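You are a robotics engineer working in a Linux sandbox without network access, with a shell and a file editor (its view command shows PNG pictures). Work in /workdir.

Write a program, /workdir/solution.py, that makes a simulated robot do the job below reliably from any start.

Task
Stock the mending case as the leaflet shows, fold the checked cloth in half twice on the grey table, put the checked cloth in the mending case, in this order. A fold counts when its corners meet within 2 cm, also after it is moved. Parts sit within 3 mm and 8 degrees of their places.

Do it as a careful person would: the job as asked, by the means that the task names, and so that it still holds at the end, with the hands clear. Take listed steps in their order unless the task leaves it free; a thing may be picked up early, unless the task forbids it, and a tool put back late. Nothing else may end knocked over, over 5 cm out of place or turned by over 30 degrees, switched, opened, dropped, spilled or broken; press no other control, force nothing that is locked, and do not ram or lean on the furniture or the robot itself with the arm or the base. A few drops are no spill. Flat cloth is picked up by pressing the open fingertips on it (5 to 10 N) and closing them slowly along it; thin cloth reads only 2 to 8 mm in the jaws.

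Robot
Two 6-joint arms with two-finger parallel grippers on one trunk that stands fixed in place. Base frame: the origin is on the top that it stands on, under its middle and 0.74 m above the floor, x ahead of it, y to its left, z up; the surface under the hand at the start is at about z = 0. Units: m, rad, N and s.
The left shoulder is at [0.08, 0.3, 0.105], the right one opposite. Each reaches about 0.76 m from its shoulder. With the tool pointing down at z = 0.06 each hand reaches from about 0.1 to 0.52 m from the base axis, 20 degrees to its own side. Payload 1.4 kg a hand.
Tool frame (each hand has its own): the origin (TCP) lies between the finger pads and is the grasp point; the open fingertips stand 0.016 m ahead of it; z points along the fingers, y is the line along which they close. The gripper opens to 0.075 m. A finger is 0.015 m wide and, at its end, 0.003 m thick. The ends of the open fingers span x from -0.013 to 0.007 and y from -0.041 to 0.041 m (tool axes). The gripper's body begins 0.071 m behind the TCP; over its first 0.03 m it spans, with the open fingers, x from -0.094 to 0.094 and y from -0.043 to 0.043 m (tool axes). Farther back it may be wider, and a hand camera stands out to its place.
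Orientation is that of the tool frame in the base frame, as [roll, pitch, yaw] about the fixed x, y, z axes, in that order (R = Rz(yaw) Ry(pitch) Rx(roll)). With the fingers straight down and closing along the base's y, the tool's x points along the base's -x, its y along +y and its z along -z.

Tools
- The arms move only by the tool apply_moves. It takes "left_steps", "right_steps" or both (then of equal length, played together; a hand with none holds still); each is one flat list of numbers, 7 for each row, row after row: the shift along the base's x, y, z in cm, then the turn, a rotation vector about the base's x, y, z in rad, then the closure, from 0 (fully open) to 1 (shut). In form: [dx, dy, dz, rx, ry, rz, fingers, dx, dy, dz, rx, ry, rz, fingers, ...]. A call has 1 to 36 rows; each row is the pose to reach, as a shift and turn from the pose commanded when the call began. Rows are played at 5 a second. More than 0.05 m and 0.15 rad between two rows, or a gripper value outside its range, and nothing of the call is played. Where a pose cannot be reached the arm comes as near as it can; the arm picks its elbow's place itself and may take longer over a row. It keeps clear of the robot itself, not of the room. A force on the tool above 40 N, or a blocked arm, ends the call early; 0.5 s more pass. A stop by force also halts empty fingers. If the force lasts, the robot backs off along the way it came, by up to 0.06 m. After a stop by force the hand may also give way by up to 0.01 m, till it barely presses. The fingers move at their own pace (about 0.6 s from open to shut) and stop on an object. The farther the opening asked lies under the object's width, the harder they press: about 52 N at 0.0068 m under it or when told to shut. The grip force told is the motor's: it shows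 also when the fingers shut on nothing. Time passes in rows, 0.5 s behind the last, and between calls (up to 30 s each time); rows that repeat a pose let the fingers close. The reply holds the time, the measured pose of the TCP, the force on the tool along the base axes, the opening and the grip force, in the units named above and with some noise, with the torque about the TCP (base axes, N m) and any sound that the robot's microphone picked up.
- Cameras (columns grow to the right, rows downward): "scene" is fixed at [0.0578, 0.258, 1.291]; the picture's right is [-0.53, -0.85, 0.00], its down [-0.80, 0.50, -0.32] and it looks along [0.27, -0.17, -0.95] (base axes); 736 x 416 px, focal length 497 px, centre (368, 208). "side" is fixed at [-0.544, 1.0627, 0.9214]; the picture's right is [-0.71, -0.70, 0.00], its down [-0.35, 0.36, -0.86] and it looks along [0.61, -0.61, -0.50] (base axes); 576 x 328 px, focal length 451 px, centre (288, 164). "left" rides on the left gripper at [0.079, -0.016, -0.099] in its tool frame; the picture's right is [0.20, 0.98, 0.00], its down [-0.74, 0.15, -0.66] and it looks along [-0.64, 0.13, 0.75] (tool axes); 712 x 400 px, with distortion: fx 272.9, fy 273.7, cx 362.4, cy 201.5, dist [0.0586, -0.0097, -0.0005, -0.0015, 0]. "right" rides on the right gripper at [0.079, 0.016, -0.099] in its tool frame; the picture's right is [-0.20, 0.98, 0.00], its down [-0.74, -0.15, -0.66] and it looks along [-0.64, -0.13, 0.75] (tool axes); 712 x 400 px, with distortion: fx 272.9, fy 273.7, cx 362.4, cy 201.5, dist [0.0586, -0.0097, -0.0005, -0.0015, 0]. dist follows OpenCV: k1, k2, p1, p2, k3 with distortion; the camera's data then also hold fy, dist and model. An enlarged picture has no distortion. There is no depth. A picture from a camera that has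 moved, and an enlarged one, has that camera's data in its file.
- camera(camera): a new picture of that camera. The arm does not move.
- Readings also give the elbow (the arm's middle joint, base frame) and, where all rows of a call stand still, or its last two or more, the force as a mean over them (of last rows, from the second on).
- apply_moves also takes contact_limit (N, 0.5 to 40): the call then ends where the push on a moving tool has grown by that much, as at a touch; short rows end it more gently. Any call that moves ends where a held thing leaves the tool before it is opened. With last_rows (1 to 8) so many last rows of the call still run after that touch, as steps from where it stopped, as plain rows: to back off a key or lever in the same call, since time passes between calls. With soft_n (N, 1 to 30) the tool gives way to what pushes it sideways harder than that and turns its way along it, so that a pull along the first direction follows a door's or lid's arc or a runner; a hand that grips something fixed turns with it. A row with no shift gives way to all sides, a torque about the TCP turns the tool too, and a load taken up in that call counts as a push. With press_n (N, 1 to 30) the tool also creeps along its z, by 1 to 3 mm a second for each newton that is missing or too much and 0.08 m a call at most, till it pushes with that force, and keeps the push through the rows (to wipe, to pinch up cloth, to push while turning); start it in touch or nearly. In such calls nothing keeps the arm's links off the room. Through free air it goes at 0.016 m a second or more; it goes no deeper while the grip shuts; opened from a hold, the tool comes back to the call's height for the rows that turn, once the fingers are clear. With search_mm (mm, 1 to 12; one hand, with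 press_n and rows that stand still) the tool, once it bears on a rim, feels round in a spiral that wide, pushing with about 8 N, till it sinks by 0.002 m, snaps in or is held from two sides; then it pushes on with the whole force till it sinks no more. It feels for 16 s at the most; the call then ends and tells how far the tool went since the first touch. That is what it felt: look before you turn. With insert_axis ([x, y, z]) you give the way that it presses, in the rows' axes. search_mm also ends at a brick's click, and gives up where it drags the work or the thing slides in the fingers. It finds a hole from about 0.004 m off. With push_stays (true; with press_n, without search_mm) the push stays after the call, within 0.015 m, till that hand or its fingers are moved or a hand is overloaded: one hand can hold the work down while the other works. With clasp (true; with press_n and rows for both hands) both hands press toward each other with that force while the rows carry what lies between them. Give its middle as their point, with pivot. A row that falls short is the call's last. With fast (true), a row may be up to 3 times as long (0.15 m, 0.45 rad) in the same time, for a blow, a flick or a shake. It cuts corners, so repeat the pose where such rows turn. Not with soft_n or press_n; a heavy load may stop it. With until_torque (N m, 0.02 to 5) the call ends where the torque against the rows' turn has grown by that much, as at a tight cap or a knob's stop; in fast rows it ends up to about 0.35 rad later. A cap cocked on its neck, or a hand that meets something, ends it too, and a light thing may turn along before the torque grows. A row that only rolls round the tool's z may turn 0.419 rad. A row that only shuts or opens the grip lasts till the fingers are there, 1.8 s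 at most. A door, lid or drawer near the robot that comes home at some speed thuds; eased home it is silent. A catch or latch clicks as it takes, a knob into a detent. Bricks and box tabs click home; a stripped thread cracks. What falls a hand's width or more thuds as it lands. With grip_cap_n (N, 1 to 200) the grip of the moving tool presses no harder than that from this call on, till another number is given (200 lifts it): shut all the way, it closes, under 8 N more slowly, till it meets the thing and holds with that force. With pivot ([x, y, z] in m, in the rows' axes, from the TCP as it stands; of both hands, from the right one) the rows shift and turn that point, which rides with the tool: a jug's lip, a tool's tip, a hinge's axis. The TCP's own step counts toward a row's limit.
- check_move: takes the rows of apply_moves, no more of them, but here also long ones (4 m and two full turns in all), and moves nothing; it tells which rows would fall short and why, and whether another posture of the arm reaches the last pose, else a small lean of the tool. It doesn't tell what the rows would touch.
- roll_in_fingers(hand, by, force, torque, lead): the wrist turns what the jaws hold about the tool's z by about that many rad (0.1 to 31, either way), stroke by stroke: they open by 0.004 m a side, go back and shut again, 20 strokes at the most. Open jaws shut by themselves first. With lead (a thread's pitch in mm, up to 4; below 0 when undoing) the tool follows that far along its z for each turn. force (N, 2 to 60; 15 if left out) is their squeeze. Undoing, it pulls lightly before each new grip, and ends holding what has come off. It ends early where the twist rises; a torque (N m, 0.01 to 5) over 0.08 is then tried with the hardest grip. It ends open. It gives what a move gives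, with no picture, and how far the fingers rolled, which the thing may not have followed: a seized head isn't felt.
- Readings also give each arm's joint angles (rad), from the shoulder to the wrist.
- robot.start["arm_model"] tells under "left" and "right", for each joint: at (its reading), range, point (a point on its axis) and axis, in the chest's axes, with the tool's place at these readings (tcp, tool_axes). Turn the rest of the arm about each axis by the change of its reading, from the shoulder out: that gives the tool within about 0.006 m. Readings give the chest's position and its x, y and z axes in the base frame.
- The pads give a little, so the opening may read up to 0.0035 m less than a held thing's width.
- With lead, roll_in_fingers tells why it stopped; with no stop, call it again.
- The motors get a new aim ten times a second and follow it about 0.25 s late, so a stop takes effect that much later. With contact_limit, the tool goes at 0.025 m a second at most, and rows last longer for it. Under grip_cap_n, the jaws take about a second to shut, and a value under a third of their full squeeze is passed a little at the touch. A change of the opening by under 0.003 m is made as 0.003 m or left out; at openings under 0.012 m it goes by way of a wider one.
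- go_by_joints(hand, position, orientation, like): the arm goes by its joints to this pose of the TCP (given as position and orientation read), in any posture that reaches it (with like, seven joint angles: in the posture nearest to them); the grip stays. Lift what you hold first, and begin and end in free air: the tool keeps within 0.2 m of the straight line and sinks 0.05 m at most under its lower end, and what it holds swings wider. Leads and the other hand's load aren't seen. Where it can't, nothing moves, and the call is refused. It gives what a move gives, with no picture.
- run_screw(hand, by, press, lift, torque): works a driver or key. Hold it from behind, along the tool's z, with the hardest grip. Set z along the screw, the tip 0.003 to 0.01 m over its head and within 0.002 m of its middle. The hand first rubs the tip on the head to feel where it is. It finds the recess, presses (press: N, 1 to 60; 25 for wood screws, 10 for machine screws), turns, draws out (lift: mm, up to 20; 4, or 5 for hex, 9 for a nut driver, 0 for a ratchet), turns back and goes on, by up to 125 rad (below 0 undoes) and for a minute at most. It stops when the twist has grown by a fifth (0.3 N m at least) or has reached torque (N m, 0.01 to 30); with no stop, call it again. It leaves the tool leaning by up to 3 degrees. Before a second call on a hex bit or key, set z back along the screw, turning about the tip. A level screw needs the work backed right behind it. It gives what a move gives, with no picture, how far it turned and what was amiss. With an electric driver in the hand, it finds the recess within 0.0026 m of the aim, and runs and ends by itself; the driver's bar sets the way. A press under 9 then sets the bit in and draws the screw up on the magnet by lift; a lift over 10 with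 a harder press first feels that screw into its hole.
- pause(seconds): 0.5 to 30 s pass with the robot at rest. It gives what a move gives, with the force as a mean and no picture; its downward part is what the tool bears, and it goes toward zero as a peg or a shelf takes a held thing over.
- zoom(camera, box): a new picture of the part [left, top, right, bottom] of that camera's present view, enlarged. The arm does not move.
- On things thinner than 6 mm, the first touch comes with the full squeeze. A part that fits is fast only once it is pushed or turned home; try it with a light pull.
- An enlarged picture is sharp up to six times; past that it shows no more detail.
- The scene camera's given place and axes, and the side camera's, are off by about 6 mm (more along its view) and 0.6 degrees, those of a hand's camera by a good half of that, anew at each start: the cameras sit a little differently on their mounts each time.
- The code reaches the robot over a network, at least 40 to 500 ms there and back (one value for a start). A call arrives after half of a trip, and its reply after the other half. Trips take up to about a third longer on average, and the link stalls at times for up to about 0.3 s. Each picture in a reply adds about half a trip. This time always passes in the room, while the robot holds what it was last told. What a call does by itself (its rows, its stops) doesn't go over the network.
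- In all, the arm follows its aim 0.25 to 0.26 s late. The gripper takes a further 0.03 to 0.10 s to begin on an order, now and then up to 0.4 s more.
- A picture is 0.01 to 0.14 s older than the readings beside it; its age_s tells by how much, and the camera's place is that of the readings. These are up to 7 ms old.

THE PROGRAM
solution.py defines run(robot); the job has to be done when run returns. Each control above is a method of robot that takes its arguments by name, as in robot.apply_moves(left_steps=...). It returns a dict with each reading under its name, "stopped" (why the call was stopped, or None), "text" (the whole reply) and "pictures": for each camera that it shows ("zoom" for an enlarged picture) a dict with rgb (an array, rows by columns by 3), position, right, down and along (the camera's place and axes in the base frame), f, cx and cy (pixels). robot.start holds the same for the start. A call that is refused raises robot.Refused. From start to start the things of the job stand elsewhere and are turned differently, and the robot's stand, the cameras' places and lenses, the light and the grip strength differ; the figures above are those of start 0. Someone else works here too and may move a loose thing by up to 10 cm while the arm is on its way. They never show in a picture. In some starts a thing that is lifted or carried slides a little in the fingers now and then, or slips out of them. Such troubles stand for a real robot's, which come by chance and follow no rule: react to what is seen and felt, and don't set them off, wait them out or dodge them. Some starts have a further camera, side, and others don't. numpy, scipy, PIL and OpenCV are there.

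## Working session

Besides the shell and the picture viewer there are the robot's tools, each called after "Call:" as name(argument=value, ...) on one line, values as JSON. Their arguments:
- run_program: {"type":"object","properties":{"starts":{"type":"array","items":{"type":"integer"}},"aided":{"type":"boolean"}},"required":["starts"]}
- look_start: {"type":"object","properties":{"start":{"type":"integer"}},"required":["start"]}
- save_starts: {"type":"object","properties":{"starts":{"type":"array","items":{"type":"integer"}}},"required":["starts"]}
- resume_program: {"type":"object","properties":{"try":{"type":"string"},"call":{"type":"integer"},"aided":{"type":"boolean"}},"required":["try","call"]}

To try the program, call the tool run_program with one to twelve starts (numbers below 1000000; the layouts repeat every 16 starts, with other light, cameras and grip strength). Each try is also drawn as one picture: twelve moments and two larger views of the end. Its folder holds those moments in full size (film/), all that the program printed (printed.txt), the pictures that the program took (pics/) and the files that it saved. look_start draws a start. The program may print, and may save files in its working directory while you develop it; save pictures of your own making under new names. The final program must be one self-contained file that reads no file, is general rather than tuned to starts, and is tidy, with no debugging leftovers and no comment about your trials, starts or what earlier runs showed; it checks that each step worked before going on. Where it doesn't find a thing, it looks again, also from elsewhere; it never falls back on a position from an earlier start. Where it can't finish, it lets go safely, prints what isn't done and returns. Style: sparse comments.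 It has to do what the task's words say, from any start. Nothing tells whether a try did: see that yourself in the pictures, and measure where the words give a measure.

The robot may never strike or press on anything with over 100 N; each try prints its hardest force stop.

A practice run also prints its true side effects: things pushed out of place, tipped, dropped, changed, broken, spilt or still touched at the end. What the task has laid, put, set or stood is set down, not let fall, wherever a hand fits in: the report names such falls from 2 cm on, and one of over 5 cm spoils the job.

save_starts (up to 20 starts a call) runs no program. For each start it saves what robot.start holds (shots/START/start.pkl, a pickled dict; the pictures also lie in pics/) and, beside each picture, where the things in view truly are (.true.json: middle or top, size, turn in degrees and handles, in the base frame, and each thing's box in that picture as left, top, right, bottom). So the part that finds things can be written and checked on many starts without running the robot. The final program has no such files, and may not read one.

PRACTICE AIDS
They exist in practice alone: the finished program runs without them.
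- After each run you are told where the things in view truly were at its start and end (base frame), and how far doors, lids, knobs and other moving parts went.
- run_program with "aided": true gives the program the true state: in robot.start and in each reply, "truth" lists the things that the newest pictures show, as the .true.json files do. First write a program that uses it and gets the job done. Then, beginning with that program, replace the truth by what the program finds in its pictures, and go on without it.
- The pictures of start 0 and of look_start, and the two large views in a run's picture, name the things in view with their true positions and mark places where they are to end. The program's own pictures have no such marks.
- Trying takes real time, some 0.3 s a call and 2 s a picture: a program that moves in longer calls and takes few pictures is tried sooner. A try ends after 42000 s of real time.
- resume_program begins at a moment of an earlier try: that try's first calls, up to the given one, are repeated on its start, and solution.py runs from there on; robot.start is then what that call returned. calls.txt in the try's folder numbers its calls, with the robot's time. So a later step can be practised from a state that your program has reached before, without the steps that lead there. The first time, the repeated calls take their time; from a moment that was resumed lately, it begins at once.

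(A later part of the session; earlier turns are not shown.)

Call:
run_program(starts=[0,2,6,9,13,29,45,61], aided=true)

```text
start 0: the program ran to its end; ended at 511 s after 263 calls; force stops 0; side effects: none; picture: runs/141_start0/film.png
truly, at the start (base frame, m): cotton spool middle [0.608, -0.289, 0.017], turned -85.0 degrees; cotton spool middle [0.57, -0.341, 0.017], turned -99.0 degrees; cotton spool middle [0.171, -0.197, 0.017], turned 55.0 degrees; cotton spool middle [0.337, -0.315, 0.017], turned 88.0 degrees; cotton spool middle [0.617, -0.213, 0.017], turned -111.0 degrees; pin pot middle [0.293, -0.381, 0.013], turned 149.0 degrees; thimble middle [0.333, -0.47, 0.011], turned -112.0 degrees; needle tube middle [0.398, -0.299, 0.031], turned 33.0 degrees; tape measure middle [0.475, -0.467, 0.008], turned -158.0 degrees; checked cloth middle [0.386, 0.232, 0.001], its own corners [[0.227, 0.417, 0.002], [0.205, 0.084, 0.001], [0.536, 0.055, 0.001], [0.559, 0.388, 0.001]], 100% lying open; grey table top [0.348, 0.08, 0.0], turned -90.0 degrees; mending case top [0.441, -0.142, 0.005], turned -90.0 degrees; mending case middle [0.398, -0.142, 0.017], turned -90.0 degrees; mending kit leaflet middle [0.647, 0.203, 0.143], turned -90.0 degrees
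truly, at the end (base frame, m): cotton spool middle [0.608, -0.289, 0.017], turned -85.0 degrees; cotton spool middle [0.57, -0.341, 0.017], turned -99.0 degrees; cotton spool middle [0.171, -0.197, 0.017], turned 55.0 degrees; cotton spool middle [0.337, -0.315, 0.017], turned 88.0 degrees; cotton spool middle [0.617, -0.213, 0.017], turned -111.0 degrees; pin pot middle [0.293, -0.381, 0.013], turned 149.0 degrees; thimble middle [0.333, -0.47, 0.011], turned -112.0 degrees; needle tube middle [0.398, -0.299, 0.031], turned 33.0 degrees; tape measure middle [0.475, -0.467, 0.008], turned -158.0 degrees; checked cloth middle [0.459, -0.141, 0.01], its own corners [[0.394, -0.054, 0.014], [0.392, -0.054, 0.006], [0.397, -0.051, 0.007], [0.396, -0.049, 0.013]], 26% lying open; grey table top [0.348, 0.08, 0.0], turned -90.0 degrees; mending case top [0.441, -0.15, 0.005], turned -91.0 degrees; mending kit leaflet middle [0.647, 0.203, 0.143], turned -90.0 degrees

start 2: the program ran to its end; ended at 332 s after 232 calls; force stops 0; side effects: none; picture: runs/141_start2/film.png
truly, at the start (base frame, m): cotton spool middle [0.306, -0.59, 0.017], turned 42.0 degrees; cotton spool middle [0.118, -0.582, 0.017], turned -128.0 degrees; cotton spool middle [0.396, -0.587, 0.017], turned -150.0 degrees; cotton spool middle [-0.015, -0.398, 0.017], turned 23.0 degrees; cotton spool middle [0.114, -0.524, 0.017], turned 66.0 degrees; pin pot middle [0.403, -0.642, 0.013], turned 72.0 degrees; thimble middle [0.24, -0.616, 0.011], turned 137.0 degrees; needle tube middle [0.537, -0.478, 0.031], turned -17.0 degrees; tape measure middle [0.127, -0.659, 0.008], turned 171.0 degrees; checked cloth middle [0.277, -0.04, 0.001], its own corners [[0.059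, 0.07, 0.002], [0.166, -0.246, 0.001], [0.483, -0.146, 0.001], [0.377, 0.17, 0.001]], 100% lying open; grey table top [0.298, -0.17, 0.0], turned -90.0 degrees; mending case top [0.391, -0.392, 0.005], turned -90.0 degrees; mending case middle [0.348, -0.392, 0.017], turned -90.0 degrees; mending kit leaflet middle [0.613, -0.023, 0.143], turned -88.0 degrees
truly, at the end (base frame, m): cotton spool middle [0.306, -0.59, 0.017], turned 42.0 degrees; cotton spool middle [0.118, -0.582, 0.017], turned -128.0 degrees; cotton spool middle [0.396, -0.587, 0.017], turned -150.0 degrees; cotton spool middle [-0.015, -0.398, 0.017], turned 23.0 degrees; cotton spool middle [0.114, -0.524, 0.017], turned 66.0 degrees; pin pot middle [0.403, -0.642, 0.013], turned 72.0 degrees; thimble middle [0.24, -0.616, 0.011], turned 137.0 degrees; needle tube middle [0.537, -0.478, 0.031], turned -17.0 degrees; tape measure middle [0.127, -0.659, 0.008], turned 171.0 degrees; checked cloth middle [0.412, -0.405, 0.01], its own corners [[0.336, -0.328, 0.015], [0.334, -0.325, 0.006], [0.337, -0.321, 0.007], [0.34, -0.323, 0.015]], 26% lying open; grey table top [0.298, -0.17, 0.0], turned -90.0 degrees; mending case top [0.391, -0.392, 0.005], turned -90.0 degrees; mending case middle [0.348, -0.392, 0.017], turned -90.0 degrees

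start 6: the program ran to its end; ended at 518 s after 394 calls; force stops 0; side effects: none; picture: runs/141_start6/film.png
truly, at the start (base frame, m): cotton spool middle [0.381, -0.362, 0.017], turned -148.0 degrees; cotton spool middle [0.199, -0.219, 0.017], turned 176.0 degrees; cotton spool middle [0.358, -0.48, 0.017], turned -150.0 degrees; cotton spool middle [0.137, -0.377, 0.017], turned 28.0 degrees; cotton spool middle [0.444, -0.449, 0.017], turned 179.0 degrees; pin pot middle [0.237, -0.303, 0.013], turned 19.0 degrees; thimble middle [0.129, -0.243, 0.011], turned -41.0 degrees; needle tube middle [0.496, -0.3, 0.031], turned -67.0 degrees; tape measure middle [0.555, -0.318, 0.008], turned -37.0 degrees; checked cloth middle [0.4, 0.235, 0.001], its own corners [[0.222, 0.401, 0.002], [0.237, 0.067, 0.001], [0.569, 0.076, 0.001], [0.554, 0.409, 0.001]], 100% lying open; grey table top [0.348, 0.08, 0.0], turned -90.0 degrees; mending case top [0.441, -0.142, 0.005], turned -90.0 degrees; mending case middle [0.398, -0.142, 0.017], turned -90.0 degrees; mending kit leaflet middle [0.666, 0.253, 0.143], turned -89.0 degrees
truly, at the end (base frame, m): cotton spool middle [0.381, -0.362, 0.017], turned -148.0 degrees; cotton spool middle [0.199, -0.219, 0.017], turned 176.0 degrees; cotton spool middle [0.358, -0.48, 0.017], turned -150.0 degrees; cotton spool middle [0.137, -0.377, 0.017], turned 28.0 degrees; cotton spool middle [0.444, -0.449, 0.017], turned 179.0 degrees; pin pot middle [0.237, -0.303, 0.013], turned 19.0 degrees; thimble middle [0.129, -0.243, 0.011], turned -41.0 degrees; needle tube middle [0.496, -0.3, 0.031], turned -67.0 degrees; tape measure middle [0.555, -0.318, 0.008], turned -37.0 degrees; checked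 cloth middle [0.287, 0.135, 0.002], its own corners [[0.479, 0.137, 0.001], [0.18, -0.007, 0.001], [0.169, 0.001, 0.003], [0.465, 0.133, 0.003]], 53% lying open; grey table top [0.348, 0.08, 0.0], turned -90.0 degrees; mending case top [0.441, -0.142, 0.005], turned -90.0 degrees; mending kit leaflet middle [0.666, 0.253, 0.143], turned -89.0 degrees; mending case middle [0.398, -0.142, 0.017], turned -90.0 degrees

start 9: the program ran to its end; ended at 404 s after 236 calls; force stops 0; side effects: none; picture: runs/141_start9/film.png
truly, at the start (base frame, m): cotton spool middle [0.367, -0.557, 0.017], turned -92.0 degrees; cotton spool middle [0.422, -0.606, 0.017], turned 103.0 degrees; cotton spool middle [0.454, -0.67, 0.017], turned 170.0 degrees; cotton spool middle [0.14, -0.508, 0.017], turned 2.0 degrees; cotton spool middle [0.188, -0.489, 0.017], turned 12.0 degrees; pin pot middle [0.661, -0.443, 0.013], turned 84.0 degrees; thimble middle [0.395, -0.515, 0.011], turned 91.0 degrees; needle tube middle [0.45, -0.559, 0.031], turned -173.0 degrees; tape measure middle [0.298, -0.525, 0.008], turned -175.0 degrees; checked cloth middle [0.336, 0.042, 0.001], its own corners [[0.105, 0.118, 0.002], [0.256, -0.179, 0.001], [0.555, -0.034, 0.001], [0.404, 0.264, 0.001]], 100% lying open; grey table top [0.348, -0.12, 0.0], turned -90.0 degrees; mending case top [0.441, -0.342, 0.005], turned -90.0 degrees; mending kit leaflet middle [0.66, 0.069, 0.143], turned -92.0 degrees; mending case middle [0.398, -0.342, 0.017], turned -90.0 degrees
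truly, at the end (base frame, m): cotton spool middle [0.367, -0.557, 0.017], turned -92.0 degrees; cotton spool middle [0.422, -0.606, 0.017], turned 103.0 degrees; cotton spool middle [0.454, -0.67, 0.017], turned 170.0 degrees; cotton spool middle [0.14, -0.508, 0.017], turned 2.0 degrees; cotton spool middle [0.188, -0.489, 0.017], turned 12.0 degrees; pin pot middle [0.661, -0.443, 0.013], turned 84.0 degrees; thimble middle [0.395, -0.515, 0.011], turned 91.0 degrees; needle tube middle [0.45, -0.559, 0.031], turned -173.0 degrees; tape measure middle [0.298, -0.525, 0.008], turned -175.0 degrees; checked cloth middle [0.46, -0.358, 0.01], its own corners [[0.394, -0.275, 0.019], [0.385, -0.276, 0.006], [0.39, -0.268, 0.006], [0.386, -0.275, 0.016]], 27% lying open; grey table top [0.348, -0.12, 0.0], turned -90.0 degrees; mending case top [0.441, -0.342, 0.005], turned -90.0 degrees; mending kit leaflet middle [0.66, 0.069, 0.143], turned -92.0 degrees; mending case middle [0.398, -0.342, 0.017], turned -90.0 degrees

start 13: the program ran to its end; ended at 376 s after 241 calls; force stops 0; side effects: none; picture: runs/141_start13/film.png
truly, at the start (base frame, m): cotton spool middle [0.056, -0.473, 0.017], turned -27.0 degrees; cotton spool middle [0.288, -0.62, 0.017], turned 107.0 degrees; cotton spool middle [0.468, -0.498, 0.017], turned 150.0 degrees; cotton spool middle [0.14, -0.47, 0.017], turned 128.0 degrees; cotton spool middle [0.198, -0.545, 0.017], turned -156.0 degrees; pin pot middle [0.396, -0.567, 0.013], turned 113.0 degrees; thimble middle [0.585, -0.343, 0.011], turned 150.0 degrees; needle tube middle [0.487, -0.581, 0.031], turned -117.0 degrees; tape measure middle [0.256, -0.475, 0.008], turned 70.0 degrees; checked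 cloth middle [0.334, 0.066, 0.001], its own corners [[0.168, 0.244, 0.002], [0.159, -0.089, 0.001], [0.491, -0.105, 0.001], [0.5, 0.229, 0.001]], 100% lying open; grey table top [0.298, -0.07, 0.0], turned -90.0 degrees; mending case top [0.391, -0.292, 0.005], turned -90.0 degrees; mending kit leaflet middle [0.613, 0.055, 0.143], turned -87.0 degrees
truly, at the end (base frame, m): cotton spool middle [0.056, -0.473, 0.017], turned -27.0 degrees; cotton spool middle [0.288, -0.62, 0.017], turned 107.0 degrees; cotton spool middle [0.468, -0.498, 0.017], turned 150.0 degrees; cotton spool middle [0.14, -0.47, 0.017], turned 128.0 degrees; cotton spool middle [0.198, -0.545, 0.017], turned -156.0 degrees; pin pot middle [0.396, -0.567, 0.013], turned 113.0 degrees; thimble middle [0.585, -0.343, 0.011], turned 150.0 degrees; needle tube middle [0.487, -0.581, 0.031], turned -117.0 degrees; tape measure middle [0.256, -0.475, 0.008], turned 70.0 degrees; checked cloth middle [0.411, -0.29, 0.01], its own corners [[0.326, -0.204, 0.007], [0.356, -0.199, 0.006], [0.359, -0.197, 0.007], [0.356, -0.193, 0.013]], 27% lying open; grey table top [0.298, -0.07, 0.0], turned -90.0 degrees; mending case top [0.391, -0.292, 0.005], turned -90.0 degrees; mending kit leaflet middle [0.613, 0.055, 0.143], turned -87.0 degrees

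start 29: the program ran to its end; ended at 365 s after 237 calls; force stops 0; side effects: none; picture: runs/141_start29/film.png
truly, at the start (base frame, m): cotton spool middle [0.056, -0.473, 0.017], turned -27.0 degrees; cotton spool middle [0.288, -0.62, 0.017], turned 107.0 degrees; cotton spool middle [0.468, -0.498, 0.017], turned 150.0 degrees; cotton spool middle [0.14, -0.47, 0.017], turned 128.0 degrees; cotton spool middle [0.198, -0.545, 0.017], turned -156.0 degrees; pin pot middle [0.396, -0.567, 0.013], turned 113.0 degrees; thimble middle [0.585, -0.343, 0.011], turned 150.0 degrees; needle tube middle [0.487, -0.581, 0.031], turned -117.0 degrees; tape measure middle [0.256, -0.475, 0.008], turned 70.0 degrees; checked cloth middle [0.334, 0.066, 0.001], its own corners [[0.168, 0.244, 0.002], [0.159, -0.089, 0.001], [0.491, -0.105, 0.001], [0.5, 0.229, 0.001]], 100% lying open; grey table top [0.298, -0.07, 0.0], turned -90.0 degrees; mending case top [0.391, -0.292, 0.005], turned -90.0 degrees; mending kit leaflet middle [0.613, 0.055, 0.143], turned -87.0 degrees
truly, at the end (base frame, m): cotton spool middle [0.056, -0.473, 0.017], turned -27.0 degrees; cotton spool middle [0.288, -0.62, 0.017], turned 107.0 degrees; cotton spool middle [0.468, -0.498, 0.017], turned 150.0 degrees; cotton spool middle [0.14, -0.47, 0.017], turned 128.0 degrees; cotton spool middle [0.198, -0.545, 0.017], turned -156.0 degrees; pin pot middle [0.396, -0.567, 0.013], turned 113.0 degrees; thimble middle [0.585, -0.343, 0.011], turned 150.0 degrees; needle tube middle [0.487, -0.581, 0.031], turned -117.0 degrees; tape measure middle [0.256, -0.475, 0.008], turned 70.0 degrees; checked cloth middle [0.4, -0.302, 0.01], its own corners [[0.33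, -0.216, 0.024], [0.32, -0.242, 0.006], [0.314, -0.231, 0.007], [0.324, -0.228, 0.028]], 27% lying open; grey table top [0.298, -0.07, 0.0], turned -90.0 degrees; mending case top [0.391, -0.292, 0.005], turned -90.0 degrees

start 45: the program ran to its end; ended at 382 s after 250 calls; force stops 0; side effects: none; picture: runs/141_start45/film.png
truly, at the start (base frame, m): cotton spool middle [0.056, -0.473, 0.017], turned -27.0 degrees; cotton spool middle [0.288, -0.62, 0.017], turned 107.0 degrees; cotton spool middle [0.468, -0.498, 0.017], turned 150.0 degrees; cotton spool middle [0.14, -0.47, 0.017], turned 128.0 degrees; cotton spool middle [0.198, -0.545, 0.017], turned -156.0 degrees; pin pot middle [0.396, -0.567, 0.013], turned 113.0 degrees; thimble middle [0.585, -0.343, 0.011], turned 150.0 degrees; needle tube middle [0.487, -0.581, 0.031], turned -117.0 degrees; tape measure middle [0.256, -0.475, 0.008], turned 70.0 degrees; checked cloth middle [0.334, 0.066, 0.001], its own corners [[0.168, 0.244, 0.002], [0.159, -0.089, 0.001], [0.491, -0.105, 0.001], [0.5, 0.229, 0.001]], 100% lying open; grey table top [0.298, -0.07, 0.0], turned -90.0 degrees; mending case top [0.391, -0.292, 0.005], turned -90.0 degrees; mending kit leaflet middle [0.613, 0.055, 0.143], turned -87.0 degrees
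truly, at the end (base frame, m): cotton spool middle [0.056, -0.473, 0.017], turned -27.0 degrees; cotton spool middle [0.288, -0.62, 0.017], turned 107.0 degrees; cotton spool middle [0.468, -0.498, 0.017], turned 150.0 degrees; cotton spool middle [0.198, -0.545, 0.017], turned -156.0 degrees; pin pot middle [0.396, -0.567, 0.013], turned 113.0 degrees; thimble middle [0.585, -0.343, 0.011], turned 150.0 degrees; needle tube middle [0.487, -0.581, 0.031], turned -117.0 degrees; tape measure middle [0.256, -0.475, 0.008], turned 70.0 degrees; checked cloth middle [0.394, -0.288, 0.011], its own corners [[0.314, -0.207, 0.018], [0.322, -0.21, 0.006], [0.33, -0.202, 0.007], [0.317, -0.211, 0.014]], 25% lying open; grey table top [0.298, -0.07, 0.0], turned -90.0 degrees; mending case top [0.391, -0.292, 0.005], turned -90.0 degrees

start 61: the program ran to its end; ended at 387 s after 251 calls; force stops 0; side effects: none; picture: runs/141_start61/film.png
truly, at the start (base frame, m): cotton spool middle [0.056, -0.473, 0.017], turned -27.0 degrees; cotton spool middle [0.288, -0.62, 0.017], turned 107.0 degrees; cotton spool middle [0.468, -0.498, 0.017], turned 150.0 degrees; cotton spool middle [0.14, -0.47, 0.017], turned 128.0 degrees; cotton spool middle [0.198, -0.545, 0.017], turned -156.0 degrees; pin pot middle [0.396, -0.567, 0.013], turned 113.0 degrees; thimble middle [0.585, -0.343, 0.011], turned 150.0 degrees; needle tube middle [0.487, -0.581, 0.031], turned -117.0 degrees; tape measure middle [0.256, -0.475, 0.008], turned 70.0 degrees; checked cloth middle [0.334, 0.066, 0.001], its own corners [[0.168, 0.244, 0.002], [0.159, -0.089, 0.001], [0.491, -0.105, 0.001], [0.5, 0.229, 0.001]], 100% lying open; grey table top [0.298, -0.07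, 0.0], turned -90.0 degrees; mending case top [0.391, -0.292, 0.005], turned -90.0 degrees; mending kit leaflet middle [0.613, 0.055, 0.143], turned -87.0 degrees
truly, at the end (base frame, m): cotton spool middle [0.056, -0.473, 0.017], turned -27.0 degrees; cotton spool middle [0.288, -0.62, 0.017], turned 107.0 degrees; cotton spool middle [0.468, -0.498, 0.017], turned 150.0 degrees; cotton spool middle [0.14, -0.47, 0.017], turned 128.0 degrees; cotton spool middle [0.198, -0.545, 0.017], turned -156.0 degrees; pin pot middle [0.396, -0.567, 0.013], turned 113.0 degrees; thimble middle [0.585, -0.343, 0.011], turned 150.0 degrees; needle tube middle [0.487, -0.581, 0.031], turned -117.0 degrees; tape measure middle [0.256, -0.475, 0.008], turned 70.0 degrees; checked cloth middle [0.411, -0.293, 0.01], its own corners [[0.34, -0.212, 0.018], [0.34, -0.206, 0.006], [0.343, -0.202, 0.007], [0.346, -0.207, 0.017]], 27% lying open; grey table top [0.298, -0.07, 0.0], turned -90.0 degrees; mending case top [0.391, -0.292, 0.005], turned -90.0 degrees
```

```bash
cd /workdir; ./ls2 141 | cut -c1-900; python3 f2.py 141; cat > t64.py <<'E'
from devlib import *
import re,os
ims=[]
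for d in sorted(os.listdir('runs')):
    if not re.match(sys.argv[1],d): continue
    V=runviews(d); I=[i for i,m in enumerate(V) if 'dev_step' in m['who'] and m['camera']=='scene']
    if not I: continue
    tcase=truecase(int(d.split('start')[1]))
    cor=lambda m:apply(m['case']@inverse(tcase),[c for c in m['truth'] if 'own_corners' in c][0]['own_corners'])
    last=[i for i in range(I[-1]+1,len(V)) if V[i]['camera']=='scene'][0]; out=[]
    for i in I+[last]:
        m=V[i]; C=cor(m); c=flat(C[1:3].mean(0)); v=load(m); C*=1000
        s=find_corner([v],c+[.16,0,.005],-X,Y)
        P=c+grid(np.linspace(-.04,.22,260),np.linspace(.19,-.04,230),[.007]); uv=v.project(P).reshape(260,-1,2).transpose(1,0,2).astype(np.float32)
        im=cv2.remap(bgr(v),uv[...,0],uv[...,1],cv2.INTER_LINEAR); px=lambda p:np.array([p[0]-c[0]+.04,.19-p[1]+c[1]])*1000
        if s is not None: dots(im,px(s),(0,0,255),2)
        b=C[1:3,0].mean(); t=(f"t{tip(V[i+2]['tool'])[0]*1000-b:.0f}" if i!=last else f"{C[0,0]-b:.0f},{C[3,0]-b:.0f}")+f" B{0 if s is None else (s-c)[0]*1000:.0f}"; cv2.putText(im,d.split('start')[1]+' '+t,(3,225),0,.5,(0,255,255),1); ims.append(im); out.append(t+f' x{b:.0f}')
    print(d,*out,sep=' | ')
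import PIL.Image as I_
n=len(I)+1; cv2.imwrite('v/a.png',cv2.resize(np.vstack([np.hstack(ims[i:i+n]) for i in range(0,len(ims),n)]),None,fx=.85,fy=.85,interpolation=cv2.INTER_AREA))
E
python3 t64.py 141
```

```text
141/0 g2.6/2.6 M13 M13 M12 g3.6/3.1 M9 M10 shuM10 g2.4 lifM10 laiM9 g2.4 M9
141/13 g2.6/2.6 M13 M13 g2.6/2.4 M23 M24 shuM27 g3.2 lifM27 laiM32 g3.2 M33
141/2 g2.8/2.5 M14 M12 g2.8/2.5 M9 M9 shuM9 g3.6 lifM10 laiM10 g3.4 M11
141/29 g3.1/2.9 M14 M15 g3.2/3.2 M34 M33 shuM32 g4.6 lifM32 laiM33 g4.6 M33
141/45 g2.7/2.7 M14 M14 g2.9/3.4 M15 M15 shuM15 g3.4 lifM16 laiM16 g3.0 M17 M20
141/6 g2.7/2.5 M15 M15 M14 TROUBLE there is no room to slide the cloth [('persist', 2288), ('fold_twice', 2200), ('fold', 2187), ('arrange', 2179), ('slide', 2165)] M14 TROUBLE there is no room to slide the cloth [('persist', 2288), ('fold_twice', 2200), ('fold', 2187), ('arrange', 2179), ('slide', 2165)] M14 TROUBLE there is no room to slide the cloth [('persist', 2288), ('fold_twice', 2200), ('fold', 2187), ('arrange', 2179), ('slide', 2165)] M14 TROUBLE there is no room to slide the cloth [('persist', 2288), ('fold_twice', 2200), ('fold', 2187), ('arrange', 2179), ('slide', 2165)] CRASH Trouble('there is no room to slide the cloth') [('run', 2440), ('persist', 2293), ('persist', 2288), ('fold_twice', 2200), ('fold', 2187), ('arrange', 2179), ('slide', 2165)]
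141/61 g2.7/2.7 M15 M14 g3.0/3.0 M13 M13 M12 shuM13 g3.6 lifM14 laiM14 g3.6 M15
141/9 g2.6/2.7 M13 M13 g2.6/3.2 M12 M12 shuM12 g3.6 lifM13 laiM15 g3.4 M15
141/0 03:-10,3 12:-6,11 | 3.6/3.1 r0:1,-1,6 r3:-1,-1,-9 | 0:0,0,5 3:-6,-1,4 2:-2,2,0 [175 175] 028 M 9 9
141/13 03:-13,3 12:-6,5 | 2.6/2.4 r0:7,-1,0 r3:5,-2,-12 | 0:13,-14,2 3:-5,0,6 2:-2,1,0 [173 180] 026 M 23 33
141/2 03:-12,3 12:-6,4 | 2.8/2.5 r0:6,2,3 r3:8,3,-12 | 0:0,4,6 3:-4,2,5 2:-4,0,0 [173 172] 027 M 9 11
141/29 03:-14,-5 12:-7,3 | 3.2/3.2 r0:22,-5,4 r3:27,-10,14 | 0:-30,6,9 3:-6,3,21 2:-4,-6,0 [178 185] 022 M 34 33
141/45 03:-14,2 12:-8,8 | 2.9/3.4 r0:19,-1,1 r3:8,-2,-12 | 0:-2,-4,6 3:5,-8,7 2:-5,2,0 [176 174] 026 M 15 20
141/61 03:-13,7 12:-6,6 | 3.0/3.0 r0:14,-2,0 r3:-2,-2,-9 | 0:4,6,9 3:0,4,10 2:-4,1,0 [179 171] 025 M 13 15
141/9 03:-13,1 12:-5,5 | 2.6/3.2 r0:13,-1,-3 r3:7,1,-12 | 0:-6,1,7 3:3,-7,7 2:-4,1,0 [168 176] 021 M 12 15
mean [ 1.5 -1.2  5.8 -1.2 -1.7  6.5 -3.5  1.2  0. ] 
std [5.9 6.5 2.1 4.1 4.4 1.9 1.1 0.7 0. ]
141_start0 | t65 B178 x270 | t50 B173 x270 | t37 B167 x269 | t26 B161 x267 | t24 B158 x269 | t26 B164 x257 | t24 B165 x250 | -0,-7 B163 x263
141_start13 | t66 B187 x261 | t52 B179 x261 | t38 B174 x261 | t25 B166 x261 | t24 B167 x261 | t26 B170 x250 | t22 B173 x244 | 13,-5 B168 x234
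141_start2 | t70 B181 x264 | t55 B174 x264 | t43 B169 x263 | t30 B162 x262 | t29 B161 x263 | t32 B166 x252 | t27 B165 x244 | 0,-5 B163 x267
141_start29 | t53 B170 x260 | t40 B170 x259 | t30 B162 x257 | t16 B156 x257 | t17 B154 x257 | t18 B157 x244 | t14 B154 x238 | -29,-6 B151 x267
141_start45 | t64 B181 x263 | t50 B176 x263 | t37 B171 x262 | t24 B164 x262 | t25 B164 x262 | t26 B167 x250 | t23 B168 x243 | -2,5 B163 x259
141_start61 | t66 B176 x268 | t54 B172 x267 | t47 B169 x259 | t42 B167 x252 | t41 B167 x252 | t36 B167 x245 | t34 B167 x240 | 4,-1 B166 x254
141_start9 | t67 B178 x269 | t56 B172 x266 | t46 B168 x261 | t33 B159 x259 | t34 B158 x259 | t35 B162 x247 | t31 B161 x244 | -6,3 B157 x265
```

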